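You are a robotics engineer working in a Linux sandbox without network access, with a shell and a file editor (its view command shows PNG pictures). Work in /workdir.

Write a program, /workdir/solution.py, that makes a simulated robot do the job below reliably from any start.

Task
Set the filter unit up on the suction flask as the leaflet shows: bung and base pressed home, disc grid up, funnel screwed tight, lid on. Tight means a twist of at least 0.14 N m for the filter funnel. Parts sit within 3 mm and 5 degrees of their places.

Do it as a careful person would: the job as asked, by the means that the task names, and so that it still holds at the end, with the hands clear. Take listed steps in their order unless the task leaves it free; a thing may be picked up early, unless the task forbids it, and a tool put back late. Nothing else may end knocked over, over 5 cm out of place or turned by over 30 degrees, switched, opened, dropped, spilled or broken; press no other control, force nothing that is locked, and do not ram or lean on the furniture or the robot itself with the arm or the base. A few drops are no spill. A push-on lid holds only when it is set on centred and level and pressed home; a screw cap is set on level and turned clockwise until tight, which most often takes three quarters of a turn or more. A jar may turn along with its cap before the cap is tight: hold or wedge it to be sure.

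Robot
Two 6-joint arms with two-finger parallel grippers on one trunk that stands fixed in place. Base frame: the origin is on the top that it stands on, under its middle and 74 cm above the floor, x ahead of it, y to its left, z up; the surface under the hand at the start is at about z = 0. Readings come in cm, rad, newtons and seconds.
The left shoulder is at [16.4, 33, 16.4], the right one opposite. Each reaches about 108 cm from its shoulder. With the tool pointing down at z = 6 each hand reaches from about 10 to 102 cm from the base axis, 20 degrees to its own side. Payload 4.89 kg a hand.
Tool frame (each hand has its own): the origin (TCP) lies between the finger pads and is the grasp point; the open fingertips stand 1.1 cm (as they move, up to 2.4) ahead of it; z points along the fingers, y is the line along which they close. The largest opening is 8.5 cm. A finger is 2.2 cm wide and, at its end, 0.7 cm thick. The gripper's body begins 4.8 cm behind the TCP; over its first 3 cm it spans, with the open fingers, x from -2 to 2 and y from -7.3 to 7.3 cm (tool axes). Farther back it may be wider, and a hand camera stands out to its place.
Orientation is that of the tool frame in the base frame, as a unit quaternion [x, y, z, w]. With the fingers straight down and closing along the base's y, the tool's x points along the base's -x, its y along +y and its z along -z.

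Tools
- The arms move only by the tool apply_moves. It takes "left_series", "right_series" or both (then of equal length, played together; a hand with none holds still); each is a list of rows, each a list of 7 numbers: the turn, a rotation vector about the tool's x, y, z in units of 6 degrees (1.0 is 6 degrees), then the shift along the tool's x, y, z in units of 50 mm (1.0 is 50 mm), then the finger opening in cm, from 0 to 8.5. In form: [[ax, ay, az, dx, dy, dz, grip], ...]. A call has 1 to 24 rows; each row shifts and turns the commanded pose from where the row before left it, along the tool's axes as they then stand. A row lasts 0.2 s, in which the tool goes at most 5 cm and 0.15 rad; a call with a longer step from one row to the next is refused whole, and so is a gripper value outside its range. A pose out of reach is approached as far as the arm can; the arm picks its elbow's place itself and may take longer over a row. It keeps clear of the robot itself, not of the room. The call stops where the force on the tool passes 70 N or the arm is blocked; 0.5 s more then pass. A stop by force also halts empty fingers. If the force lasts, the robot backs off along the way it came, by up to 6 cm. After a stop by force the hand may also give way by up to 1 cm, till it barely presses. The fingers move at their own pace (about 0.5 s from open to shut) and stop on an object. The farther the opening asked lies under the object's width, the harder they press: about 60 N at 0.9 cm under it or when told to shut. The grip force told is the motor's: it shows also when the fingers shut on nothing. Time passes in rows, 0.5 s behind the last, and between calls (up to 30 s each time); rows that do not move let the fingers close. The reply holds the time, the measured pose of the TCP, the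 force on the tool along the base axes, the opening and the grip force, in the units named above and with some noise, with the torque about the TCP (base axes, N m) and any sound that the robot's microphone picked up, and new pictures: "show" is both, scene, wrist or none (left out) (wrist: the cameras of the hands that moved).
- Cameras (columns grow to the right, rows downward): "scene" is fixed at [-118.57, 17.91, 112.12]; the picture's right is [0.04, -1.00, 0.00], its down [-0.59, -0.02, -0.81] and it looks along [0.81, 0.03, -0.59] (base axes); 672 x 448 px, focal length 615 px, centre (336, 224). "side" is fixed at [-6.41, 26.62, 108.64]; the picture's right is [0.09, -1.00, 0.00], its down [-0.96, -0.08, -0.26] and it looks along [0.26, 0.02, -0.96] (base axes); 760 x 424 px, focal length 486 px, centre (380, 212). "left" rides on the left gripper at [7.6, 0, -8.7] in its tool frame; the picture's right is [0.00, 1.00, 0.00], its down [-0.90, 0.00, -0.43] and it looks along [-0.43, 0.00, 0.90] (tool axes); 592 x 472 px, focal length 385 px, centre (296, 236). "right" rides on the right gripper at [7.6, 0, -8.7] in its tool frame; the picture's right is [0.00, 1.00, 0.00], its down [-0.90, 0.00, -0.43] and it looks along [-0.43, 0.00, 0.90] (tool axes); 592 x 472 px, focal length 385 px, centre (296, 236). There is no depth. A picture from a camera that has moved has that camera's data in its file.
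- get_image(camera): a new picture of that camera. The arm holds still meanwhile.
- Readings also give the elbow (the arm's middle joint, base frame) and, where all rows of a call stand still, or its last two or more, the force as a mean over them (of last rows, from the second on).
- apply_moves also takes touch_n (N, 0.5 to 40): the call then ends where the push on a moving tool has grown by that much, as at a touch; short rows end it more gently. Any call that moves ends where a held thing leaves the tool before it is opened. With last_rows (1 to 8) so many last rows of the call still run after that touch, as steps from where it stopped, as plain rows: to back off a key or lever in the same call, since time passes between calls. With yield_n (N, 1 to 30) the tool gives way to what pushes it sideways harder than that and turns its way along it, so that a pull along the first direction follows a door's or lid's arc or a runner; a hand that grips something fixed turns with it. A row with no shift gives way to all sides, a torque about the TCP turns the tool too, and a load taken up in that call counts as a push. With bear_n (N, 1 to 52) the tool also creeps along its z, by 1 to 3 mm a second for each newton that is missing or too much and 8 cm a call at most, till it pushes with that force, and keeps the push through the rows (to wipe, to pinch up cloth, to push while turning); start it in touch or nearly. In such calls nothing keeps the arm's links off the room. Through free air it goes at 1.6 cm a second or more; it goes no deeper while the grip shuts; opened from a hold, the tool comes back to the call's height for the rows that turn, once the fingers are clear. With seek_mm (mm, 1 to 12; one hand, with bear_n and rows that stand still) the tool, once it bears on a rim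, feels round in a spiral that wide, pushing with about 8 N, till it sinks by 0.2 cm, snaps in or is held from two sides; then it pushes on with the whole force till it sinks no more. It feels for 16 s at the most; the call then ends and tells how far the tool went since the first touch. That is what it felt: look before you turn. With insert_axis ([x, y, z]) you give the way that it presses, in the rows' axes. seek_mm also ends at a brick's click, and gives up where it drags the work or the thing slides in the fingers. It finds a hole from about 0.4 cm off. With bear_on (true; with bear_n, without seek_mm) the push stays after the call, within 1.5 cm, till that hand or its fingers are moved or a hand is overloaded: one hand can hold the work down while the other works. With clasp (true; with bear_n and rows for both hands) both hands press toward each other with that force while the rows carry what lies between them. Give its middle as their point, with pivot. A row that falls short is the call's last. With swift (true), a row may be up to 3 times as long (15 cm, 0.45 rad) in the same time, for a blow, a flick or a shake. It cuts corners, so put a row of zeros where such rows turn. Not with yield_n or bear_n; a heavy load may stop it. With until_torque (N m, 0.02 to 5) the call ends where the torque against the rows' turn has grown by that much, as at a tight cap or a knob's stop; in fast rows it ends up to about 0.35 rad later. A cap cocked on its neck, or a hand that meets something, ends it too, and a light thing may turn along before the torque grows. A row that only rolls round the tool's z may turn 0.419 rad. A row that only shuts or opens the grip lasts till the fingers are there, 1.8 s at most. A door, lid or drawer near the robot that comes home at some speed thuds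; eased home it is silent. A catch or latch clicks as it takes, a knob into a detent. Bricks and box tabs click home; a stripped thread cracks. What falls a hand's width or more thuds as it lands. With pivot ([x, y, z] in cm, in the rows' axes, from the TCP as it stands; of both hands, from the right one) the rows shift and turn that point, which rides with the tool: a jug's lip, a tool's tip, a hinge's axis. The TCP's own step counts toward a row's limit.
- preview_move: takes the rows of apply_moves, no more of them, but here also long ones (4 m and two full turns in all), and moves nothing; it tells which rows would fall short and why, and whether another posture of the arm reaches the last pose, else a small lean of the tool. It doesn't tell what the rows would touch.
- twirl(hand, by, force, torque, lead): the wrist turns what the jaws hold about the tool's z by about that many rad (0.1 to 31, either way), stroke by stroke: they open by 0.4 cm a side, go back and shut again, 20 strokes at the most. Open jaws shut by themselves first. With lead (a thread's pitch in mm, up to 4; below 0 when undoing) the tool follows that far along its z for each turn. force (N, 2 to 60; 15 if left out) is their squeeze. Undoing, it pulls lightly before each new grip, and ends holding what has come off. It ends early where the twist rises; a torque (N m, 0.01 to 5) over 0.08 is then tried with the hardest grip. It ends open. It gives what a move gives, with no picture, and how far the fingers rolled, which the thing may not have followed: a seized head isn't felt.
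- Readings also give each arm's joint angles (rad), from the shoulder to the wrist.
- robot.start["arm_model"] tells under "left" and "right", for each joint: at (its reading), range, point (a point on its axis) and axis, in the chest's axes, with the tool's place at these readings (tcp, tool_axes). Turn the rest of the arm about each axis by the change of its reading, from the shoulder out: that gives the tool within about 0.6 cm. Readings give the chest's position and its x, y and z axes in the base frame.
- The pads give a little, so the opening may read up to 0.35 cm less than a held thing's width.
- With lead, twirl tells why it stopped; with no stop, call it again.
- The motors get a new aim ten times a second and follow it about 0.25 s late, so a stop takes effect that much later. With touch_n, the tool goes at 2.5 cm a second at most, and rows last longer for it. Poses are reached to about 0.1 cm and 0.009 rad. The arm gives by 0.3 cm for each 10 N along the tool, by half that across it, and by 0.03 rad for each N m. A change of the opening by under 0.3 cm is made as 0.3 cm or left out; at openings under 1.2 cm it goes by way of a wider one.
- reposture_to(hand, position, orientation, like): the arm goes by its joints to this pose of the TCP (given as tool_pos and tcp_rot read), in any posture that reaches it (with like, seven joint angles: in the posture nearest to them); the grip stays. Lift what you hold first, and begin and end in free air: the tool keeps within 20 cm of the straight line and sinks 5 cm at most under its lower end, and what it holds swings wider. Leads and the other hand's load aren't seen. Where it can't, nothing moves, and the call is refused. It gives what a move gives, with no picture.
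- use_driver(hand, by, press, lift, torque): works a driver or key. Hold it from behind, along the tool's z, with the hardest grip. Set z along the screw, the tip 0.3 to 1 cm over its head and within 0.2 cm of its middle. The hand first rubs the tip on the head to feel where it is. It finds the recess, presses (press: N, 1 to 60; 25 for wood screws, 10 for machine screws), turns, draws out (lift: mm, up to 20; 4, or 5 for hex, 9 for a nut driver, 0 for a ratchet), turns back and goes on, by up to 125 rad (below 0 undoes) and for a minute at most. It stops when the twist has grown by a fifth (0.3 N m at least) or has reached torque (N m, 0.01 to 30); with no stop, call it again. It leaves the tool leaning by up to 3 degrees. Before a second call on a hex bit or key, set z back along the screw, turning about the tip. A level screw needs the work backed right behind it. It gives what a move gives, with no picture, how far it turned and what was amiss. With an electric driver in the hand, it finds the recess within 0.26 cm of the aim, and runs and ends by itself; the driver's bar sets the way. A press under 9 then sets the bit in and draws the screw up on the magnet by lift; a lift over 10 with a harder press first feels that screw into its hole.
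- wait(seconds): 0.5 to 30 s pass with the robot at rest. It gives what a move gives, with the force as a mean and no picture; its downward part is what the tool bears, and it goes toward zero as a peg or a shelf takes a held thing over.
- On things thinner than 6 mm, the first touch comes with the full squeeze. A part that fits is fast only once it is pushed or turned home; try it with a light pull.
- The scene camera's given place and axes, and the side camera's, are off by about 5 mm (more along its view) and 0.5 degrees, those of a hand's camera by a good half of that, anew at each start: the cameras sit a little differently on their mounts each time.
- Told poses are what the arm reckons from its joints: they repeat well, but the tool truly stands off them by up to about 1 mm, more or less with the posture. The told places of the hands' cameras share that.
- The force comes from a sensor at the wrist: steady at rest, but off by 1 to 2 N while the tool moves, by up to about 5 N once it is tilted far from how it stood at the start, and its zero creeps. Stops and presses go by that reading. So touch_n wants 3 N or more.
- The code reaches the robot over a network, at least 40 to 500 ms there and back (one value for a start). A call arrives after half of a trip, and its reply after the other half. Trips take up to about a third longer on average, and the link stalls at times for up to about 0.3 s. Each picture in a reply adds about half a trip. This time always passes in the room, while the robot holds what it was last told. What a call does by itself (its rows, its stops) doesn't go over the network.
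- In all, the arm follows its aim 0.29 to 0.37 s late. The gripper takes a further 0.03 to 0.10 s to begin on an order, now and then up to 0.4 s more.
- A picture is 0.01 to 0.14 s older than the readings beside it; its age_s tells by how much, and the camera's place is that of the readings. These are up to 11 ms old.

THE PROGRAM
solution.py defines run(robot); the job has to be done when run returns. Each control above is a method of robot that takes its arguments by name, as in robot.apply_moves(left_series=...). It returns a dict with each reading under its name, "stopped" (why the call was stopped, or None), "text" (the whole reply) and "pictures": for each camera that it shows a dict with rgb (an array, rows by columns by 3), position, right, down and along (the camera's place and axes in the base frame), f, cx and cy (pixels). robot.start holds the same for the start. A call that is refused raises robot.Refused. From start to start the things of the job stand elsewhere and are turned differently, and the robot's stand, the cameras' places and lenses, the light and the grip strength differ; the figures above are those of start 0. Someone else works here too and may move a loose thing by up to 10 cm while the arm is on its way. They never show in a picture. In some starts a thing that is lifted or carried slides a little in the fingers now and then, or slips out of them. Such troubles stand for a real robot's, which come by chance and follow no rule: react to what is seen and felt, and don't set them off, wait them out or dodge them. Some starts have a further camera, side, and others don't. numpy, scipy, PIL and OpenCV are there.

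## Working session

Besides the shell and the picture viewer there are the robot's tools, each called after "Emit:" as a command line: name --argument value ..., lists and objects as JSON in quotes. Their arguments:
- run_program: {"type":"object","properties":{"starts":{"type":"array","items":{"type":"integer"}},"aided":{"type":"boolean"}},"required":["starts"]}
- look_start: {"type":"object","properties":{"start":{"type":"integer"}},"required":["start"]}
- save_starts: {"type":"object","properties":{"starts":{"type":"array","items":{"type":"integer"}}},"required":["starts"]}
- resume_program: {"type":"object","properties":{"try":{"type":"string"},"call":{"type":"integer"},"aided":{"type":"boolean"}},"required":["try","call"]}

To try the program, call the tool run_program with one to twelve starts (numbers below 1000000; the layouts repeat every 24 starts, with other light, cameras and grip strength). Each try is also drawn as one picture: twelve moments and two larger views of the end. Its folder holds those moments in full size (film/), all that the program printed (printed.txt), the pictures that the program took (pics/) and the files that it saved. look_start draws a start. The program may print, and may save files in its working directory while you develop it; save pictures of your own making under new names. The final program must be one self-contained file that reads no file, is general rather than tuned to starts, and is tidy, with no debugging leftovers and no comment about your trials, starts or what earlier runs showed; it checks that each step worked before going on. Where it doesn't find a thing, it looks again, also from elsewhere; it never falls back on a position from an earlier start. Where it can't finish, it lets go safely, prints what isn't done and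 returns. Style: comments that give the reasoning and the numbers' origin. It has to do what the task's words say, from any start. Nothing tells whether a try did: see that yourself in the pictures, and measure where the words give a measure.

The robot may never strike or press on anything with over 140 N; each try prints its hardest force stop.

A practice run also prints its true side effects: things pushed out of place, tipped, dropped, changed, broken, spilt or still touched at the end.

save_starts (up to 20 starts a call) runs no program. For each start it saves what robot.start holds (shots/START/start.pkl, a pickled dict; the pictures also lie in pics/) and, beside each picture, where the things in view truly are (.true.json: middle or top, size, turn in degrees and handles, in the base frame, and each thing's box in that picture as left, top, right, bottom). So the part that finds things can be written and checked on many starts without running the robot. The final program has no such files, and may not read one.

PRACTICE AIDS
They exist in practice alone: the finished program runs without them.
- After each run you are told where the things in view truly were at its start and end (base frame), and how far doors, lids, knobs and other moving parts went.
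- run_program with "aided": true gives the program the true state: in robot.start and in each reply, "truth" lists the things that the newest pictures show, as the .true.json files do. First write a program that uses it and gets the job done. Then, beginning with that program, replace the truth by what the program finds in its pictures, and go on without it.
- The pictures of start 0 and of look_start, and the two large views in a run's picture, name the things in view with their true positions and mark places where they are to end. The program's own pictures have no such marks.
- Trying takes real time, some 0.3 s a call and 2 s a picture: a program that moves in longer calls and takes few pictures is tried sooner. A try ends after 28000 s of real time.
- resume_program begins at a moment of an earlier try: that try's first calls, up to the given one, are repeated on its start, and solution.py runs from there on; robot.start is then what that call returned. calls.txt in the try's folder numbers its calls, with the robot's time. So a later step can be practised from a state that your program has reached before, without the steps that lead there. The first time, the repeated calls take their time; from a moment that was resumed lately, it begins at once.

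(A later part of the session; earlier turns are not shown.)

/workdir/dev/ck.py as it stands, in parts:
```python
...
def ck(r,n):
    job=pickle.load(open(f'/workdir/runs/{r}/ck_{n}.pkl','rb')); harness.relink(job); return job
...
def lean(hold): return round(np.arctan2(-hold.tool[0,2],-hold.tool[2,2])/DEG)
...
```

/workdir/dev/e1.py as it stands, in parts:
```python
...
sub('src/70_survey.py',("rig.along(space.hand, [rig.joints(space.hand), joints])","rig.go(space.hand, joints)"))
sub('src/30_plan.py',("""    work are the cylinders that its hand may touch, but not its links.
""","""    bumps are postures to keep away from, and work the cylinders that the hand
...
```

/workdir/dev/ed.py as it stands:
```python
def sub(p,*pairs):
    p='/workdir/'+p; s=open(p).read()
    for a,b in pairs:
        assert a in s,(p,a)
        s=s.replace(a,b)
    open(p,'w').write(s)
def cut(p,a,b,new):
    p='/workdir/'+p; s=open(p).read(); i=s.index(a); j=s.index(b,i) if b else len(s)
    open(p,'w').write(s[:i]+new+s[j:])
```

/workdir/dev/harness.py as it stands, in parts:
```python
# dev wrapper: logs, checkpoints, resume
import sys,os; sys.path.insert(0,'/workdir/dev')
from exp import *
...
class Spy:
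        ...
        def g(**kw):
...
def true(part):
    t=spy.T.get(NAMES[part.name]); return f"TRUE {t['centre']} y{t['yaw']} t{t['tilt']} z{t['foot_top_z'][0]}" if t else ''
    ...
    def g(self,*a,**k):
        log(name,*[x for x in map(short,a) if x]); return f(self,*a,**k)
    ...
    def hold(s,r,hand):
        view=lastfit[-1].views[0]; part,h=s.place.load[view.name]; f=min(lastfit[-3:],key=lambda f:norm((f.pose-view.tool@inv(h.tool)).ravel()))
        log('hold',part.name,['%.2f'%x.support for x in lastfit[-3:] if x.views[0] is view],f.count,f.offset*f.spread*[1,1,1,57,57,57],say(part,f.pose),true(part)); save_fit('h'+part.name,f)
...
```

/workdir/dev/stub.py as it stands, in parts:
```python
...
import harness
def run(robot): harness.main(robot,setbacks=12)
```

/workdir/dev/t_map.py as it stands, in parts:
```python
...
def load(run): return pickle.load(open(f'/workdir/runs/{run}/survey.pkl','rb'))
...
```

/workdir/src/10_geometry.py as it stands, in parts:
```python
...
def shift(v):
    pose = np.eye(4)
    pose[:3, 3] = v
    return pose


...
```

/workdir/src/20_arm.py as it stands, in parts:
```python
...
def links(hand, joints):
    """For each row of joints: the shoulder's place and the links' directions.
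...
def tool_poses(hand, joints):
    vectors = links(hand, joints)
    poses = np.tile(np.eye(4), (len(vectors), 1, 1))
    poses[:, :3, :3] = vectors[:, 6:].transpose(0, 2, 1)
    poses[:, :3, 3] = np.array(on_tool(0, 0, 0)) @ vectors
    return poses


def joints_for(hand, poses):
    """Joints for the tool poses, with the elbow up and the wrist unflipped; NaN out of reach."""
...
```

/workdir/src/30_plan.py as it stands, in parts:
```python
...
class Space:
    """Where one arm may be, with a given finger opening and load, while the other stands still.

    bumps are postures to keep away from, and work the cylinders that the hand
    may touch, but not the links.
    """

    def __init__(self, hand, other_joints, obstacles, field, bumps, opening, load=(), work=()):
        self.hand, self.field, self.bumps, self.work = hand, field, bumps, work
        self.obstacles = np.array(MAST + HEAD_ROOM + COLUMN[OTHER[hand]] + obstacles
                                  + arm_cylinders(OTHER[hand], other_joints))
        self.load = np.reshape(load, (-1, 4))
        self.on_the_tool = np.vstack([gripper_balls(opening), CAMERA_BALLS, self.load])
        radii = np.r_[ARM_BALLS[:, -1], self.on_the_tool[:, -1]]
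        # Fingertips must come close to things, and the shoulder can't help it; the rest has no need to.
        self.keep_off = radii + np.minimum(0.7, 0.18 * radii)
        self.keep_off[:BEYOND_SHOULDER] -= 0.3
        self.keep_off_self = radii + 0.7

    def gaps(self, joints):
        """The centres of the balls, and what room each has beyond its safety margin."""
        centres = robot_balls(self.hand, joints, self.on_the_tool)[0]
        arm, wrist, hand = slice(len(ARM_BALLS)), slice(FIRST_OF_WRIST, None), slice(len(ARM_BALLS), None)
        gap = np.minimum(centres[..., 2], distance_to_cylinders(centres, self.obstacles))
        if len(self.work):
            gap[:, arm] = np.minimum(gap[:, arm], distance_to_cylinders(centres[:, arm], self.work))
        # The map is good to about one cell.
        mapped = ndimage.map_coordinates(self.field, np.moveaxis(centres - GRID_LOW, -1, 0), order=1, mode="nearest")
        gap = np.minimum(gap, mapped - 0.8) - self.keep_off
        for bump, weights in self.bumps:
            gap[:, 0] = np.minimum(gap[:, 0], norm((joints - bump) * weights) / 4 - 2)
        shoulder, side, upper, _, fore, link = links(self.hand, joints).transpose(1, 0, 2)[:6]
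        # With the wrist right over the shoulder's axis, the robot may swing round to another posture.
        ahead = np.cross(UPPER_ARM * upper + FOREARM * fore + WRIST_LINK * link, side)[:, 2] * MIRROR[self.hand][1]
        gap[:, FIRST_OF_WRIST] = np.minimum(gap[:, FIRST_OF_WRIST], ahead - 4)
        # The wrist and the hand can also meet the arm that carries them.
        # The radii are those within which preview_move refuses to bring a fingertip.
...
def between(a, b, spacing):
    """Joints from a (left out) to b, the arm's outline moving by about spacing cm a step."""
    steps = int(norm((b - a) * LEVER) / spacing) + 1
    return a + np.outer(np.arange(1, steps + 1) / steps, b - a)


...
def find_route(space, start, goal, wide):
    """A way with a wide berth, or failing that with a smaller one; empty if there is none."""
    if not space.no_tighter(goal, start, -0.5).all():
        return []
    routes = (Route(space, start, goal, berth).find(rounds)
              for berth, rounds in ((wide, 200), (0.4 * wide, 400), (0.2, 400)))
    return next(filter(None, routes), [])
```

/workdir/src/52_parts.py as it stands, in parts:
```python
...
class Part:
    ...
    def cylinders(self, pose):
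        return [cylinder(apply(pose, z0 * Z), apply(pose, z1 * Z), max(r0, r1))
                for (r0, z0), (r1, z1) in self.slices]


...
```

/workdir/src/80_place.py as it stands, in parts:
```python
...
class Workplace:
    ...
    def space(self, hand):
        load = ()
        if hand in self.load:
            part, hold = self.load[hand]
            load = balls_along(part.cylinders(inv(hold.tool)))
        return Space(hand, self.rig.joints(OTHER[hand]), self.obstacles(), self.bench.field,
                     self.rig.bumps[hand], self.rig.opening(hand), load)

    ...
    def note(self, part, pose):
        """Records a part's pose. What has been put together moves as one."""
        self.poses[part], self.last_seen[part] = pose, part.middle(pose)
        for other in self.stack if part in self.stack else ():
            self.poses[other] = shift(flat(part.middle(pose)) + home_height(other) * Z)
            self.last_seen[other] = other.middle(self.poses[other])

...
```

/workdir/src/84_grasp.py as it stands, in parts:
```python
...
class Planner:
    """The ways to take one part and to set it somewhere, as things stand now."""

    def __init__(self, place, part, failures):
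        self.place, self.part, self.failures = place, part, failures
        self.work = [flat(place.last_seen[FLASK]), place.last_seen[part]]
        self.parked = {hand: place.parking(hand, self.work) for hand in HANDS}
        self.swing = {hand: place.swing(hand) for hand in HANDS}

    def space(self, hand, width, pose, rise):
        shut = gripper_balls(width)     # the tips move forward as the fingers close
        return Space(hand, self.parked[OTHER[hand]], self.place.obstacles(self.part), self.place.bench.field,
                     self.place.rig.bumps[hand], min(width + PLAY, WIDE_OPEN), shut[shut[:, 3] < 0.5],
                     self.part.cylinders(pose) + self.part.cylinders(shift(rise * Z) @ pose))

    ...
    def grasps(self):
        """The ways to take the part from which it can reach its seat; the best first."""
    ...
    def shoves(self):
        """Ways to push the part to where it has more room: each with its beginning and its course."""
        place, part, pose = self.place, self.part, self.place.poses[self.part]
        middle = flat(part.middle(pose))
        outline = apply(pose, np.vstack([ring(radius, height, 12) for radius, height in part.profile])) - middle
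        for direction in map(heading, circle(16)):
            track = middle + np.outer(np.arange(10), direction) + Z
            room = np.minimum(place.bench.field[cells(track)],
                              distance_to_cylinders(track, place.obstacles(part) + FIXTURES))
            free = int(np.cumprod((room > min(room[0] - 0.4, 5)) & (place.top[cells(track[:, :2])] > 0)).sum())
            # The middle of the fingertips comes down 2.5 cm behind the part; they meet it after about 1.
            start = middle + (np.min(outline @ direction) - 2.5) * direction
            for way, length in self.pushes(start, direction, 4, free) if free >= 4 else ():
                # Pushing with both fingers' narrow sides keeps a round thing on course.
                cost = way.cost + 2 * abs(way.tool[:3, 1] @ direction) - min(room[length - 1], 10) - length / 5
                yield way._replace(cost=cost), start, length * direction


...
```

View /workdir/v/m145c.png

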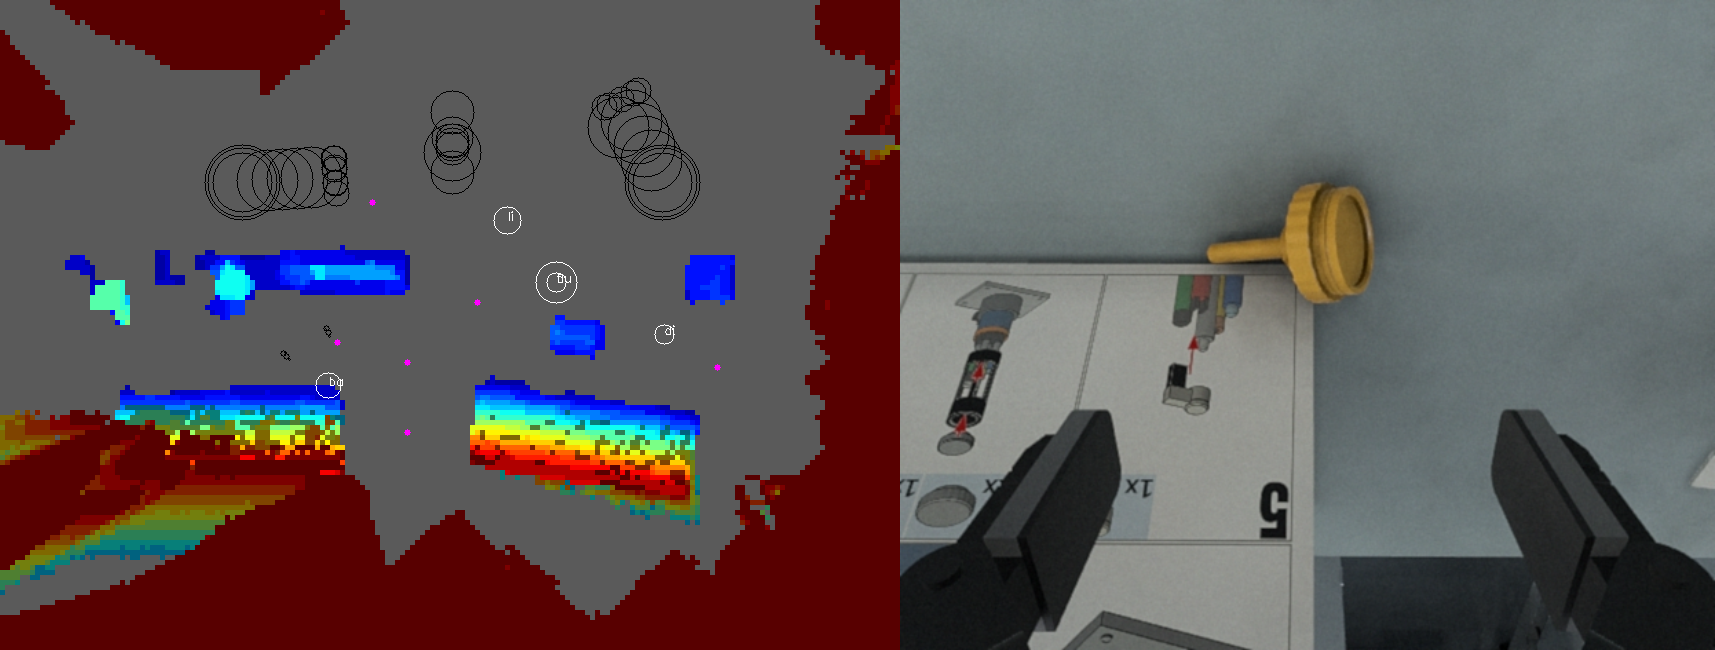

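```bash
cd /workdir; grep -n "def gripper_balls" -A28 src/20_arm.py; grep -n "Space(" src/*.py | cut -c1-150; grep -n "Planner(" src/*.py dev/*.py | cut -c1-150; sed -n 1,67p src/52_parts.py | grep -n "BASE = " -A6; cat dev/t_mc.py
```

```text
150:def gripper_balls(opening):
151-    """Balls (x, y, z, radius) in the tool frame that cover the palm, knuckles and fingers."""
152-    half, tip = opening / 2, fingertip(opening)
153-    balls = [[0, 0, -7.4, 2.7]]
154-    for s in (-1, 1):
155-        balls += [[0, s * 2.8, -8.3, 2.4],
156-                  [0, s * (5.3 + 0.2 * half), -6.2 - 0.5 * half, 2.1],
157-                  [0, s * (3.7 + 0.6 * half), tip - 6.8, 2.1]]
158-        for x in (-1, 1):
159-            balls += [[0.9 * x, s * (half + 2.2), tip - 4.8, 1.3],
160-                      [0.9 * x, s * (half + 0.8), tip - 4.5, 1.1],
161-                      [0.85 * x, s * (half + 0.33), tip - 0.3, 0.38]]
162-            balls += [[0.5 * x, s * (half + 0.7), tip - back, 0.75] for back in (1.2, 2.2, 3.2)]
163-    return np.array(balls)
164-
165-
166-def robot_balls(hand, joints, on_the_tool, of_the_arm=ARM_BALLS):
167-    """Centres (rows of joints, balls, 3) and radii of the arm's balls and of those on its tool."""
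168-    riding = np.tile(on_tool(0, 0, 0) + [0], (len(on_the_tool), 1))
169-    riding[:, 6:] += on_the_tool
170-    balls = np.vstack([of_the_arm, riding])
171-    return balls[:, :9] @ links(hand, joints), balls[:, 9]
172-
173-
174-def arm_cylinders(hand, joints):
175-    """An arm at rest, as an obstacle to the other one: its links with 1 cm to spare."""
176-    shoulder, side, upper, _, fore, wrist, x, _, z = links(hand, joints)[0]
177-    elbow = shoulder + UPPER_ARM * upper
178-    end = elbow + FOREARM * fore
src/80_place.py:53:        return Space(hand, self.rig.joints(OTHER[hand]), self.obstacles(), self.bench.field,
src/80_place.py:88:        space = Space(hand, lookout(-1.0, 0.0), self.obstacles(), self.bench.field, self.rig.bumps[hand], WIDE_OPEN)
src/84_grasp.py:23:        return Space(hand, self.parked[OTHER[hand]], self.place.obstacles(self.part), self.place.bench.field,
src/84_grasp.py:179:    planner = Planner(trial, FUNNEL, [])
src/84_grasp.py:202:            there = Planner(trial, FLASK, [])
src/84_grasp.py:205:            if ways and (wanted is None or Planner(trial, wanted, planner.failures).grasps()):
src/90_job.py:73:        return Planner(place, part, self.failures)
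src/90_job.py:490:                self.lay_down(hand, Planner(place, part, self.failures))
dev/e1.py:88:    planner = Planner(trial, FUNNEL, [])
dev/e1.py:107:            there = Planner(place.supposing(spot, place.stack), FLASK, [])
dev/t1.py:7:        if Planner(pl,part,[]).grasps(): r.append('OK'); break
dev/t1.py:9:        m=removal(Planner(pl,FLASK,[]),part)
dev/t1.py:11:        S=sorted(Planner(pl,part,[]).shoves(),key=lambda s:s[0].cost)
dev/t2.py:6:    part={p.name:p for p in PARTS}[name]; job=stage(run,part); place=job.place; place.note(part,P); PL=Planner(place,part,[])
dev/t3.py:10:Planner(pl,BASE,[]).grasps(); rss('plan')
dev/t_a.py:5:P=Planner(pl,DISC,job.failures); W=P.grasps(); print(P.parked,P.swing)
dev/t_b.py:6:P=Planner(pl,BASE,job.failures); print(P.parked,P.swing)
dev/t_drop.py:15:        spot=next(Planner(pl,part,[]).free_spots())
dev/t_drop.py:19:            P=Planner(pl,part,[]); w=P.grasps()
dev/t_mc.py:29:            w=Planner(pl,part,[]).grasps(); out.append((run,part.name,P,why_,bool(w)))
dev/t_p2.py:4:    pl=fake(s); P=Planner(pl,DISC,[])
dev/t_p3.py:19:    P=Planner(pl,p,[]); print(s,n,p.middle(pl.poses[p]),pl.poses[p][:3,2],'flask',pl.poses[FLASK][:2,3],'spots',[tuple(map(int,x[:2])) 
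dev/t_plan.py:27:        P=Planner(pl,p,[]); W=P.grasps()
dev/t_plan.py:32:            P=Planner(pl,p,[]); o+=' %2d/%2d'%tuple(len(P.ways(h,hd,pl.poses[p],3,False)) for h in HANDS)
49:BASE = Part("base", "orange",
50-            profile=[(0.37, 0), (0.495, 0.1), (0.495, 4.8), (1.1, 4.8), (1.1, 5.4), (0.85, 5.4), (2.77, 6.0),
51-                     (2.77, 7.1), (2.45, 7.1), (2.45, 8.2)],
52-            hollow=[(2.2, 8.2), (2.12, 7.8), (0, 7.8), (0, 0)], rests=[90, 67.5, 105, 180],
53-            rims=[(2.45, 8.2), (2.2, 8.2), (2.76, 7.1), (2.77, 6.0), (1.1, 5.37), (1.08, 4.8), (0.37, 0)])
54-DISC = Part("disc", "white",
55-            profile=[(2.05, 0), (2.01, 0.9)], hollow=[(0, 0.9), (0, 0)], rests=[0, 90, 180],
# planner on dropped parts that roll till they touch something
from t_drop import *
def touching(pl,part,P):
    pts=np.vstack([apply(P,ring(r,z,12)) for r,z in part.profile])
    others=[c for o in pl.poses if o is not part and o is not FLASK for c in o.cylinders(pl.poses[o])]
    F=pl.poses[FLASK][:3,3]; fl=[cylinder(F+z*Z,F+(z+1)*Z,np.interp(z+.5,[0.65,7.4],[4.35,2.05])) for z in range(11)]
    d={'flask':distance_to_cylinders(pts,fl).min(),'part':distance_to_cylinders(pts,others).min(),'fix':distance_to_cylinders(pts,FIXTURES).min(),'map':MF[cells(pts)].min()-.3}
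    k=min(d,key=d.get); return k if d[k]<0.05 else None
if __name__=='__main__':
  seed=int(sys.argv[1]); rng=np.random.default_rng(seed); out=[]
  for run in sys.argv[2:]:
    for part in SEATS:
        job=stage(run,part)
        if job is None: continue
        pl=job.place
        if part not in pl.poses or FLASK not in pl.poses: continue
        MF=distance_field(under(pl.bench.measured()*(pl.bench.measured()>1.5)))
        a,b=flat(pl.last_seen[part]),flat(pl.last_seen[FLASK])
        for _ in range(3):
            while 1:
                spot=a+(b-a)*rng.random()+flat(rng.normal(0,5,3)); tilt=rng.choice(part.rests); yaw=rng.uniform(0,6.28)
                if not touching(pl,part,part.resting(spot,tilt*DEG,yaw)): break
            d=heading(yaw+np.pi/2*rng.choice([-1,1])+rng.normal(0,.5)); why_=None
            for s in range(int(rng.exponential(12)/.2)):
                why_=touching(pl,part,part.resting(spot+.2*d,tilt*DEG,yaw))
                if why_ or norm(spot-b)>45: break
                spot=spot+.2*d
            t=time.time(); P=part.resting(spot,tilt*DEG,yaw); pl.note(part,P)
            w=Planner(pl,part,[]).grasps(); out.append((run,part.name,P,why_,bool(w)))
            print(run,part.name,tilt,spot[:2].round(),why_,('hold' if w[0].hold in HOLDS[part] else 'makeshift') if w else 'NONE','%.0fs'%(time.time()-t),flush=True)
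  pickle.dump(out,open(f'/workdir/v/mc{seed}.pkl','wb'))
```

```bash
cd /workdir/dev; cat > /tmp/e.py <<'E'
import sys; sys.path.insert(0,'/workdir/dev')
from ed import *
sub('src/30_plan.py',
('''    may touch, but not the links.
    """

    def __init__(self, hand, other_joints, obstacles, field, bumps, opening, load=(), work=()):''',
'''    may touch, but not the links. by_touch leaves it to the fingers to feel
    whether there is room, where the map is too coarse to tell.
    """

    def __init__(self, hand, other_joints, obstacles, field, bumps, opening, load=(), work=(), by_touch=False):'''),
('''        self.keep_off_self = radii + 0.7
''','''        self.keep_off_self = radii + 0.7
        # The map is good to about one cell, either way.
        self.map_error = np.where(by_touch & (radii < 1.5), -0.4, 0.8)
'''),
('''        # The map is good to about one cell.
''',''),
('mapped - 0.8)','mapped - self.map_error)'))
sub('src/84_grasp.py',
('''    def __init__(self, place, part, failures):
        self.place, self.part, self.failures = place, part, failures
''','''    def __init__(self, place, part, failures, by_touch=False):
        self.place, self.part, self.failures, self.by_touch = place, part, failures, by_touch
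'''),
('''self.part.cylinders(shift(rise * Z) @ pose))''','''self.part.cylinders(shift(rise * Z) @ pose), self.by_touch)'''),
('''                yield way._replace(cost=cost), start, length * direction
''','''                if room[length - 1] > room[0] + 1:
                    yield way._replace(cost=cost), start, length * direction
'''))
sub('src/90_job.py',('return Planner(place, part, self.failures)\n','return Planner(place, part, self.failures, part in self.out_of_reach)\n'))
E
python3 /tmp/e.py; cat > t_b.py <<'E'
from ck import *
for n,f in ((187,'fit_0213_cbase.pkl'),(266,None)):
    job=ck('065_start145',n); pl=job.place; rig=job.rig
    if f: pose,V=pickle.load(open('/workdir/runs/065_start145/'+f,'rb'))
    else: pose=shift(np.array([1.7,-1.1,0]))@pose
    pl.note(BASE,pose); t=time.time()
    P=Planner(pl,BASE,job.failures,True); W=P.grasps()
    print([(w.hand,w.hold.width,lean(w.hold),round(w.cost,1)) for w in W[:5]],time.time()-t)
    print([(w.hand,round(w.cost,1),s.round(1),c.round(1)) for w,s,c in sorted(P.shoves(),key=lambda s:s[0].cost)[:3]])
E
python3 t_b.py
```

```text
[('left', 5.5, 45, np.float64(3.0)), ('left', 5.5, 45, np.float64(4.1)), ('right', 5.5, 45, np.float64(5.1)), ('left', 5.5, -45, np.float64(5.4)), ('right', 5.5, 45, np.float64(6.3))] 0.727363109588623
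[]
[('right', 5.5, 45, np.float64(4.2)), ('right', 5.5, -45, np.float64(6.4))] 0.8251183032989502
[]
```

```bash
cd /workdir; cat dev/stub.py; sed "s/harness.main(robot,/harness.main(robot,resume=('065_start145',187),/" dev/stub.py > solution.py; cat solution.py
```

```text
import sys; sys.path.insert(0,'/workdir/dev')
import harness
def run(robot): harness.main(robot,setbacks=12)
import sys; sys.path.insert(0,'/workdir/dev')
import harness
def run(robot): harness.main(robot,resume=('065_start145',187),setbacks=12)
```

Emit:
resume_program --try "065_start145" --call 187 --aided true

```text
start 145: the program ran to its end; ended at 830 s after 190 calls; force stops 0; side effects: none; picture: runs/066_start145/film.png
truly, at the start (base frame, cm): suction flask middle [26.1, 20.6, 5.5], turned -11.0 degrees; filter disc middle [36.3, 42.4, 0.5], turned 43.0 degrees; funnel lid middle [13.6, 10.9, 1.3], turned -54.0 degrees; silicone bung middle [22.3, 1.2, 1.4], turned 24.0 degrees; filter base middle [11.5, 20.7, 2.8], turned -24.0 degrees; filter funnel middle [36.6, 24.6, 2.8], turned 80.0 degrees; stem holder middle [25.0, 51.5, 1.8], turned -90.0 degrees; filter leaflet middle [58.9, 25.9, 13.3], turned -98.0 degrees; green oxygen sensor middle [24.0, -12.6, 4.3], turned -90.0 degrees; blue acidity sensor middle [24.0, -16.2, 4.3], turned -90.0 degrees; yellow turbidity sensor middle [24.0, -19.8, 4.3], turned -90.0 degrees; red conductivity sensor middle [24.0, -23.4, 4.3], turned -90.0 degrees
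truly, at the end (base frame, cm): suction flask middle [26.4, 20.7, 5.5], turned -11.0 degrees; filter disc middle [26.1, 20.8, 15.9], turned -4.0 degrees; funnel lid middle [13.6, 10.9, 1.3], turned -54.0 degrees; silicone bung middle [26.2, 20.8, 11.1], turned 53.0 degrees; filter base middle [26.2, 20.8, 11.7], turned -34.0 degrees; filter funnel middle [34.2, 30.7, 2.9], turned 159.0 degrees
Trouble with the funnel: it does not sit in the fingers.
Trouble with the funnel: it does not sit in the fingers.
Trouble with the funnel: it does not sit in the fingers.
Trouble with the funnel: it does not sit in the fingers.
Trouble with the funnel: it does not sit in the fingers.
Trouble with the funnel: it does not sit in the fingers.
Trouble with the funnel: it does not sit in the fingers.
Trouble with the funnel: it does not sit in the fingers.
Trouble with the funnel: it does not sit in the fingers.
Trouble with the funnel: it does not sit in the fingers.
Trouble with the funnel: it does not sit in the fingers.
Trouble with the funnel: it does not sit in the fingers.
Not done: funnel, lid
stack 4 calls 377 real 442 cpu 82 MB 315
```

```bash
cd /workdir; grep -n "funnel" runs/066_start145/log.txt | head -3; cut -c1-230 runs/066_start145/log.txt | sed -n '/locate funnel\|pick_up funnel/,$p' | head -60
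```

```text
75:[301 239s] locate funnel
76:[301 239s] search funnel
79:[324 291s] spot funnel True 2 [36.6  24.63  2.74] tilt 91.2 z 2.82 TRUE [36.6, 24.6, 2.8] y80.0 t91 z-0.1
[301 239s] locate funnel
[301 239s] search funnel
[319 274s]   sightings [(0.59, 36, 24, 90), (0.22, 37, 26, 90), (0.21, 35, 18, 90)]
[324 291s]   sightings [(0.59, 36, 24, 91), (0.19, 37, 26, 91)]
[324 291s] spot funnel True 2 [36.6  24.63  2.74] tilt 91.2 z 2.82 TRUE [36.6, 24.6, 2.8] y80.0 t91 z-0.1
[324 292s] pick_up funnel
[329 308s] confirm funnel True 1 m0.55 s0.55 n285 [36.58 24.49  2.77] tilt 91.2 z 2.85 TRUE [36.6, 24.6, 2.8] y80.0 t91 z-0.1
[332 312s] confirm funnel True 1 m0.61 s0.61 n399 [36.57 24.58  2.81] tilt 91.3 z 2.90 TRUE [36.6, 24.6, 2.8] y80.0 t91 z-0.1
[332 312s] grip way(left 30 c2.6) funnel
[334 316s]   l {'touch_n': 6.0} n19 g7.1 [37.21, 27.85, 3.5] F [-0.4, 0.5, 1.3] M [0.13, -0.02, 0.02] op 7.14 0.1 
[335 317s]   l {'touch_n': 6.0} n3 g7.1 [37.06, 27.34, 3.09] F [-0.7, 0.9, 1.7] M [0.17, -0.06, 0.07] op 7.14 0.1 
[336 319s]   l {} n3 g4.6 [37.07, 27.35, 3.1] F [-0.6, 0.8, 1.6] M [0.17, -0.04, 0.06] op 5.42 42.7 
[337 321s] deliver left funnel
[338 324s] hold funnel ['0.60', '0.60'] 465 [ 0.08  0.01  0.06 -0.11 -0.31  0.06] [36.55 24.55  5.88] tilt 91.2 z 5.97 TRUE [36.5, 24.5, 5.9] y85.0 t91 z2.9
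[342 336s] confirm base True 1 m0.51 s0.78 n115 [26.17 20.9  11.69] tilt 0.0 z 7.59 TRUE [26.2, 20.8, 11.7] y-34.0 t0 z7.6
[344 340s] set_on left funnel
[345 343s] hold funnel ['0.05', '0.15', '0.15'] 466 [-0.09 -0.01  0.02  0.1   1.04 -0.06] [26.2  20.94 22.61] tilt 1.3 z 18.71 TRUE [24.9, 17.3, 23.8] y107.0 t67 z19.0
[345 343s] SETBACK Setback('it does not sit in the fingers')
[346 346s]   l {} n3 g4.6 [26.38, 21.19, 25.49] F [0.4, 0.4, 0.2] M [0.02, 0.06, -0.01] op 5.54 49.3 
[346 346s] CHECKPOINT
[346 346s] deliver left funnel
[347 349s] hold funnel ['0.05', '0.14', '0.14'] 466 [-0.02  0.    0.01  0.03  0.17 -0.02] [26.23 20.97 22.58] tilt 0.5 z 18.68 TRUE [24.9, 17.3, 23.8] y107.0 t67 z19.0
[347 349s] SETBACK Setback('it does not sit in the fingers')
[348 353s]   l {} n3 g4.6 [26.38, 21.19, 25.49] F [0.3, 0.2, 0.4] M [0.05, 0.05, -0.02] op 5.54 49.3 
[348 353s] CHECKPOINT
[348 353s] deliver left funnel
[349 356s] hold funnel ['0.05', '0.15', '0.17'] 466 [-0.09 -0.01  0.03  0.11  0.96 -0.07] [26.2  20.94 22.61] tilt 1.3 z 18.71 TRUE [24.9, 17.3, 23.8] y107.0 t67 z19.0
[349 356s] SETBACK Setback('it does not sit in the fingers')
[350 359s]   l {} n3 g4.6 [26.38, 21.19, 25.49] F [0.3, 0.2, 0.3] M [0.04, 0.06, -0.02] op 5.54 49.3 
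[350 359s] CHECKPOINT
[350 359s] deliver left funnel
[351 362s] hold funnel ['0.05', '0.14', '0.14'] 466 [-0.09 -0.01  0.02  0.08  0.98 -0.05] [26.21 20.95 22.61] tilt 1.3 z 18.71 TRUE [24.8, 17.3, 23.8] y107.0 t67 z19.0
[351 362s] SETBACK Setback('it does not sit in the fingers')
[352 365s]   l {} n3 g4.6 [26.38, 21.19, 25.49] F [0.3, 0.4, 0.5] M [0.05, 0.04, -0.01] op 5.54 49.0 
[352 365s] CHECKPOINT
[352 365s] deliver left funnel
[353 369s] hold funnel ['0.05', '0.16', '0.18'] 466 [-0.01  0.01 -0.01  0.03  0.03 -0.02] [26.24 20.98 22.6 ] tilt 0.3 z 18.70 TRUE [24.8, 17.3, 23.8] y107.0 t67 z19.0
[353 369s] SETBACK Setback('it does not sit in the fingers')
[354 372s]   l {} n3 g4.6 [26.38, 21.19, 25.49] F [0.1, 0.2, 0.3] M [0.05, 0.03, -0.01] op 5.54 49.3 
[354 372s] CHECKPOINT
[354 372s] deliver left funnel
[355 375s] hold funnel ['0.06', '0.14', '0.15'] 467 [ 0.04 -0.    0.09 -0.03  0.07  0.01] [26.24 20.98 22.49] tilt 0.4 z 18.59 TRUE [24.8, 17.3, 23.8] y106.0 t67 z19.0
[355 375s] SETBACK Setback('it does not sit in the fingers')
[356 378s]   l {} n3 g4.6 [26.38, 21.19, 25.49] F [0.4, 0.4, 0.5] M [0.03, 0.05, -0.02] op 5.54 49.4 
[356 378s] CHECKPOINT
[356 378s] deliver left funnel
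[357 380s] hold funnel ['0.05', '0.15', '0.16'] 468 [-0.02  0.01  0.02 -0.01  0.27  0.01] [26.24 20.97 22.58] tilt 0.6 z 18.68 TRUE [24.8, 17.3, 23.8] y106.0 t67 z19.0
[357 380s] SETBACK Setback('it does not sit in the fingers')
[358 384s]   l {} n3 g4.6 [26.37, 21.19, 25.49] F [0.4, 0.3, 0.4] M [0.03, 0.06, -0.02] op 5.54 49.0 
[358 384s] CHECKPOINT
[358 384s] deliver left funnel
[359 386s] hold funnel ['0.06', '0.14', '0.15'] 468 [ 0.13 -0.    0.12 -0.18 -1.13  0.1 ] [26.25 20.99 22.42] tilt 0.9 z 18.52 TRUE [24.8, 17.3, 23.8] y106.0 t67 z19.0
[359 386s] SETBACK Setback('it does not sit in the fingers')
[360 390s]   l {} n3 g4.6 [26.38, 21.19, 25.49] F [0.1, 0.4, 0.2] M [0.02, 0.03, 0.0] op 5.54 49.4 
[360 390s] CHECKPOINT
[360 390s] deliver left funnel
[361 393s] hold funnel ['0.06', '0.15', '0.16'] 468 [ 0.13 -0.    0.13 -0.21 -1.02  0.12] [26.25 20.98 22.41] tilt 0.8 z 18.51 TRUE [24.8, 17.3, 23.8] y106.0 t67 z19.0
[361 393s] SETBACK Setback('it does not sit in the fingers')
[362 396s]   l {} n3 g4.6 [26.38, 21.19, 25.49] F [0.2, 0.5, 0.3] M [0.01, 0.04, -0.01] op 5.54 48.9 
[362 396s] CHECKPOINT
```

```bash
cd /workdir/runs/066_start145; grep -n "^ *34[0-6]" calls.txt | cut -c1-260; ls pics | grep png | tail -22 | head -10
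```

```text
340:340 744.4 s apply_moves
341:341 745.8 s apply_moves
342:342 746.1 s get_image
343:343 748.6 s apply_moves
344:344 750.1 s apply_moves
345:345 750.4 s get_image
346:346 753.7 s apply_moves
354_right.png
356_right.png
357_scene.png
358_side.png
360_right.png
363_right.png
369_left.png
372_left.png
378_left.png
382_left.png
```

```bash
cd /workdir/runs/066_start145; ls pics | grep png | tail -14 | head -4; python3 -c "
import cv2,numpy as np,glob
F=['pics/378_left.png','pics/382_left.png','pics/385_left.png']
cv2.imwrite('/workdir/v/m145d.png',np.hstack([cv2.imread(f) for f in F]))"; sed -n 1,143p /workdir/src/60_rig.py
```

```text
378_left.png
382_left.png
386_left.png
388_left.png
# ---------------------------------------------------------------------------
# Driving the robot.
# ---------------------------------------------------------------------------

def balls_along(cylinders):
    return np.array([np.r_[c[:3] + t * c[3:6], c[7]] for c in cylinders
                     for t in np.linspace(-c[6], c[6], int(2 * c[6] / c[7]) + 3)[1:-1]])


FIXED_BALLS = balls_along(FIXTURES)


def steps_along(poses):
    return [inv(a) @ b for a, b in zip(poses, poses[1:])]


class Rig:
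    """The robot's calls and its latest readings, in terms of poses."""

    def __init__(self, robot):
        self.robot, self.readings = robot, robot.start
        self.grip = {hand: WIDE_OPEN for hand in HANDS}
        self.mount = {}     # for each hand camera, its true pose in the frame of the told one
        self.fixed_cameras = [name for name in robot.start["pictures"] if name not in HANDS]
        self.latest, self.snaps = {}, 0
        self.bumps = {hand: [] for hand in HANDS}     # joints at which an arm was stopped, and their weights
        # The sum and the number of each hand's pictures that show its fingers wide open.
        self.picture_sum, self.picture_count = collections.Counter(), collections.Counter()

    def joints(self, hand):
        return np.delete(self.readings[hand + "_joint angles"], 2)      # the third is a dummy

    def pose(self, hand):
        pose = shift(self.readings[hand + "_tool_pos"])
        pose[:3, :3] = Rotation.from_quat(self.readings[hand + "_tcp_rot"]).as_matrix()
        return pose

    def opening(self, hand):
        return float(np.clip(self.readings[hand + "_opening"], 0, WIDE_OPEN))

    def force(self, hand):
        return np.array(self.readings[hand + "_force"])

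    def balls(self, of_the_arm=SEEN_BALLS, **postures):
        """The whole robot as it stands, or with an arm in another posture."""
        balls = [FIXED_BALLS]
        for hand in HANDS:
            centres, radii = robot_balls(hand, postures.get(hand, self.joints(hand)),
                                         gripper_balls(self.opening(hand)), of_the_arm)
            balls.append(np.c_[centres[0], radii])
        return np.vstack(balls)

    def look(self, camera):
        shot = self.robot.get_image(camera=camera)["pictures"][camera]
        view = View(camera, np.ascontiguousarray(shot["rgb"], np.uint8),
                    frame(shot["position"], shot["along"], shot["right"]), float(shot["f"]),
                    np.array([shot["cx"], shot["cy"]]) - 0.5, self.balls())    # pixels count from 0
        view.pose = view.told @ self.mount.get(camera, np.eye(4))
        self.latest[camera] = view
        if camera in HANDS and self.opening(camera) > WIDE_OPEN - 0.1:
            self.picture_sum[camera] += view.rgb.astype(np.float32)
            self.picture_count[camera] += 1
        return view

    def calibrate(self, hand):
        """The fingers keep their place in the picture, so the mean washes out all else."""
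        self.mount[hand] = mount_of(self.latest[hand], self.picture_sum[hand] / self.picture_count[hand])

    def rows(self, hand, steps):
        return [[*map(float, rotvec(step) / (6 * DEG)), *map(float, step[:3, 3] / 5.0),
                 float(self.grip[hand])] for step in steps]

    def send(self, hand, steps, **options):
        """One call, of steps that each begin where the last ends. Gives why it stopped, or None."""
        self.readings = self.robot.apply_moves(**{hand + "_series": self.rows(hand, steps)}, **options)
        remarks = self.readings["text"].split("\n")
        self.snaps += sum(remark.startswith("heard") and "snap" in remark for remark in remarks)
        return self.readings["stopped"] or next((remark for remark in remarks if "leant" in remark), None)

    def play(self, hand, poses):
        """Along the poses, with a last row at rest to let the arm catch up. Gives what was amiss, or None."""
        poses = [self.pose(hand), *poses, poses[-1]]
        for k in range(0, len(poses) - 1, 24):
            stretch = poses[k:k + 25]
            stopped = self.send(hand, steps_along(stretch))
            if stopped or unlikeness(self.pose(hand), stretch[-1]) > 0.35:
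                return stopped or "the arm fell short of its aim"
        return None

    def follow(self, hand, poses):
        """Through free air along the poses; and back again if the air isn't free after all."""
        before = self.joints(hand)
        amiss = self.play(hand, poses)
        if amiss and "left the tool" in amiss:
            raise Slipped("it slipped out of the fingers")
        if amiss:
            moving = 2 if "upper arm" in amiss else 3 if "forearm" in amiss else 6
            self.bumps[hand].append((self.joints(hand), LEVER * (np.arange(6) < moving)))
            self.play(hand, self.poses_to(hand, before))
            raise Blocked(amiss)

    def straight(self, hand, goal, stride=2.0):
        change = inv(self.pose(hand)) @ goal
        steps = int(max(norm(change[:3, 3]) / stride, norm(rotvec(change)) / 0.1)) + 1
        self.follow(hand, line(self.pose(hand), goal, steps))

    def move_by(self, hand, offset):
        self.straight(hand, shift(offset) @ self.pose(hand), 0.7)

    def poses_to(self, hand, joints):
        """Tool poses along a straight move of the joints, under a row's limits of 5 cm and 0.15 rad apart."""
        poses, fine = [self.pose(hand)], tool_poses(hand, between(self.joints(hand), joints, 0.4))
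        for pose in fine[:-1]:
            step = inv(poses[-1]) @ pose
            if norm(step[:3, 3]) > 3.8 or np.trace(step) < 2 + 2 * np.cos(0.105):
                poses.append(pose)
        return poses[1:] + [fine[-1]]

    def go(self, hand, joints):
        self.follow(hand, self.poses_to(hand, joints))

    def reposture(self, hand, joints):
        """For a move that the tool's poses do not define, as with the wrist across the shoulder's axis."""
        pose = tool_poses(hand, joints)[0]
        self.readings = self.robot.reposture_to(
            hand=hand, position=pose[:3, 3].tolist(), like=np.insert(joints, 2, 0).tolist(),
            orientation=Rotation.from_matrix(pose[:3, :3]).as_quat().tolist())

    def feel(self, hand, way, stride, force):
        """Goes the way (base axes) until the push has grown by force. Tells whether it did."""
        count = int(norm(way) / stride) + 1
        step = shift(way @ self.pose(hand)[:3, :3] / count)
        for done in range(0, count, 24):
            if self.send(hand, [step] * min(24, count - done), touch_n=force):
                return True
        return False

    def set_grip(self, hand, opening):
        self.grip[hand] = float(np.clip(opening, 0, WIDE_OPEN))
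        self.rest(hand, 3)

    def rest(self, hand, rows, **options):
        self.send(hand, [np.eye(4)] * rows, **options)[ WARN:0@0.031] global loadsave.cpp:275 findDecoder imread_('pics/385_left.png'): can't open/read file: check file path/integrity
Traceback (most recent call last):
  File "<string>", line 4, in <module>
    cv2.imwrite('/workdir/v/m145d.png',np.hstack([cv2.imread(f) for f in F]))
                                       ~~~~~~~~~^^^^^^^^^^^^^^^^^^^^^^^^^^^^
ValueError: all the input arrays must have same number of dimensions, but the array at index 0 has 3 dimension(s) and the array at index 2 has 1 dimension(s)
```

View /workdir/v/m145d.png

```text
The path /workdir/v/m145d.png does not exist. Please provide a valid path.
```

```bash
cd /workdir/runs/066_start145; python3 -c "
import cv2,numpy as np,glob
F=['pics/378_left.png','pics/382_left.png','pics/386_left.png']
cv2.imwrite('/workdir/v/m145d.png',np.hstack([cv2.imread(f) for f in F]))"; python3 -c "
import json
for n in (378,382,386):
    for t in json.load(open(f'pics/{n}_left.true.json')):
        if t['name']=='filter funnel': print(t)
" 2>&1 | cut -c1-250
```

```text
Traceback (most recent call last):
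  File "<string>", line 4, in <module>
    for t in json.load(open(f'pics/{n}_left.true.json')):
                       ~~~~^^^^^^^^^^^^^^^^^^^^^^^^^^^^
FileNotFoundError: [Errno 2] No such file or directory: 'pics/378_left.true.json'
```

View /workdir/v/m145d.png

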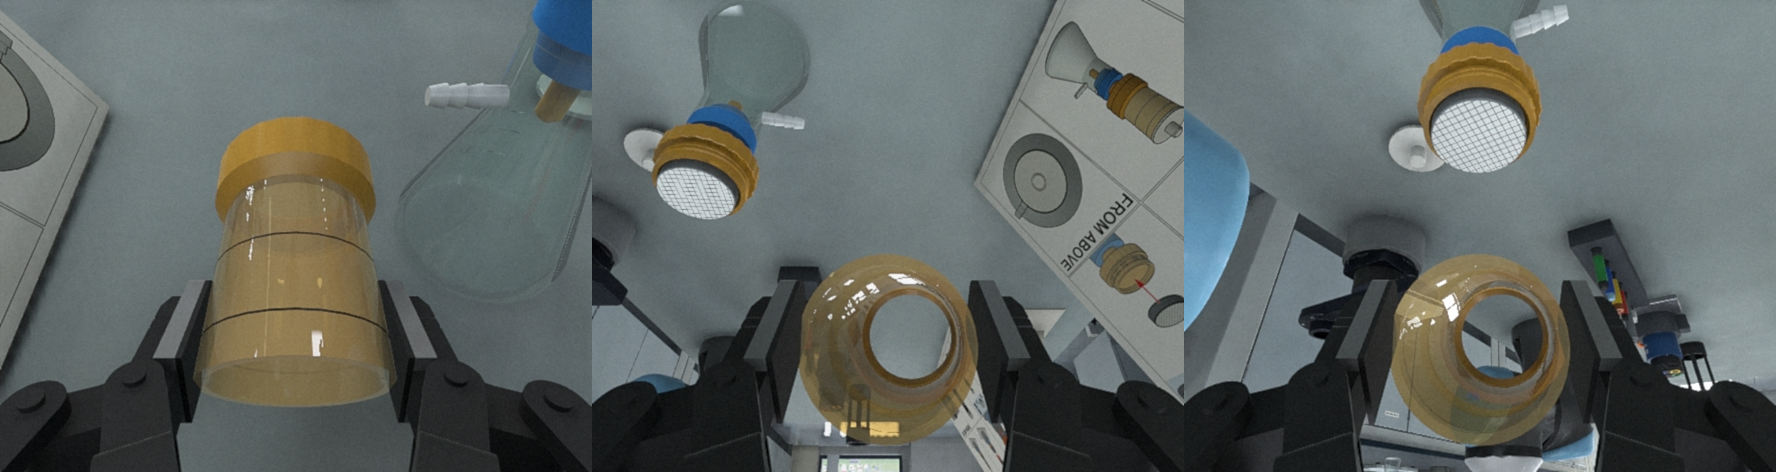

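```bash
cd /workdir/dev; grep -n "def refit" -A22 ../src/50_fit.py; cat > t_b.py <<'E'
from ck import *
job=ck('066_start145',346); pl=job.place; rig=job.rig
R='/workdir/runs/066_start145/'
p0,V0=pickle.load(open(R+'fit_0338_hfunnel.pkl','rb')); p1,V1=pickle.load(open(R+'fit_0342_cbase.pkl','rb'))
a,b=joints_for('left',V0[0].tool),joints_for('left',V1[0].tool)
sp=pl.space('left'); C=find_route(sp,a,b,pl.berth); print(len(C))
hold=pl.load['left'][1]
for u,v in zip(C,C[1:]):
    for q in between(u,v,8):
        T=tool_poses('left',q)[0]; F=T@inv(hold.tool); c,g=sp.gaps(q[None]); print(T[:3,3].round(1),'foot',F[:3,3].round(1),'z',T[:3,2].round(2),'y',T[:3,1].round(2),g[0,-len(sp.load):].min().round(1))
    print()
print(sp.load.round(1))
E
python3 t_b.py; sed -n 337,342p ../runs/066_start145/calls.txt
```

```text
186:def refit(solid, guess, about, close, wide, views, others):
187-    """A fit within the close spread, unless one within the wide spread is plainly better."""
188-    near = Fit(solid, guess, about, close, views, others, 1000)
189-    far = Fit(solid, guess, about, wide, views, others, 12000)
190-    if far.support < near.support + 0.06 + 5 / max(far.count, 20):
191-        return near
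192-    return Fit(solid, far.pose, about, close, views, others, 1000)
193-
194-
195-def mount_of(view, picture):
196-    """Where a view's hand camera truly sits in the frame that it is told to have, by its wide open fingers."""
197-    fingers = View(view.name, picture, CAMERA, view.focal, view.centre, np.zeros((0, 4)))
198-    fit = Fit(Fingers(WIDE_OPEN), np.eye(4), CAMERA, [0.3] * 3 + [0.3 * DEG] * 3, [fingers], samples=6000)
199-    return inv(CAMERA) @ inv(fit.pose) @ CAMERA
3
[37.6 29.5  7.3] foot [36.3 22.9  7.1] z [-0.16 -0.86 -0.48] y [-0.98  0.18  0.  ] 2.4
[37.9 31.7  8.5] foot [36.6 25.   8.4] z [-0.16 -0.86 -0.48] y [-0.98  0.18  0.  ] 3.4

[38.3 31.4 10.2] foot [35.8 25.1  9.3] z [-0.18 -0.82 -0.55] y [-0.88  0.38 -0.28] 2.9
[38.6 30.9 12.1] foot [35.2 25.4 10.2] z [-0.19 -0.76 -0.62] y [-0.65  0.57 -0.51] 2.7
[38.8 30.3 14.2] foot [34.8 25.7 11.2] z [-0.18 -0.71 -0.68] y [-0.32  0.7  -0.64] 3.0
[38.8 29.6 16.5] foot [34.8 26.1 12.3] z [-0.17 -0.65 -0.74] y [ 0.05  0.75 -0.66] 3.7
[38.7 28.7 18.9] foot [35.1 26.5 13.6] z [-0.14 -0.59 -0.79] y [ 0.42  0.69 -0.59] 4.9
[38.3 27.8 21.5] foot [35.6 26.6 15.4] z [-0.1  -0.54 -0.84] y [ 0.73  0.54 -0.43] 5.3
[37.6 26.8 24.2] foot [36.2 26.4 17.6] z [-0.05 -0.48 -0.87] y [ 0.93  0.3  -0.22] 6.1
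[36.7 25.7 27. ] foot [36.7 25.9 20.2] z [ 0.   -0.44 -0.9 ] y [1. 0. 0.] 7.1

[[ 2.6  0.   5.3  2.9]
 [ 2.1  0.   4.4  2.9]
 [ 1.3  0.   2.9  2.8]
 [ 0.6  0.   1.7  2.8]
 [-0.1  0.   0.5  2.8]]
337 735.1 s apply_moves
338 735.6 s get_image
339 738.6 s apply_moves
340 744.4 s apply_moves
341 745.8 s apply_moves
342 746.1 s get_image
```

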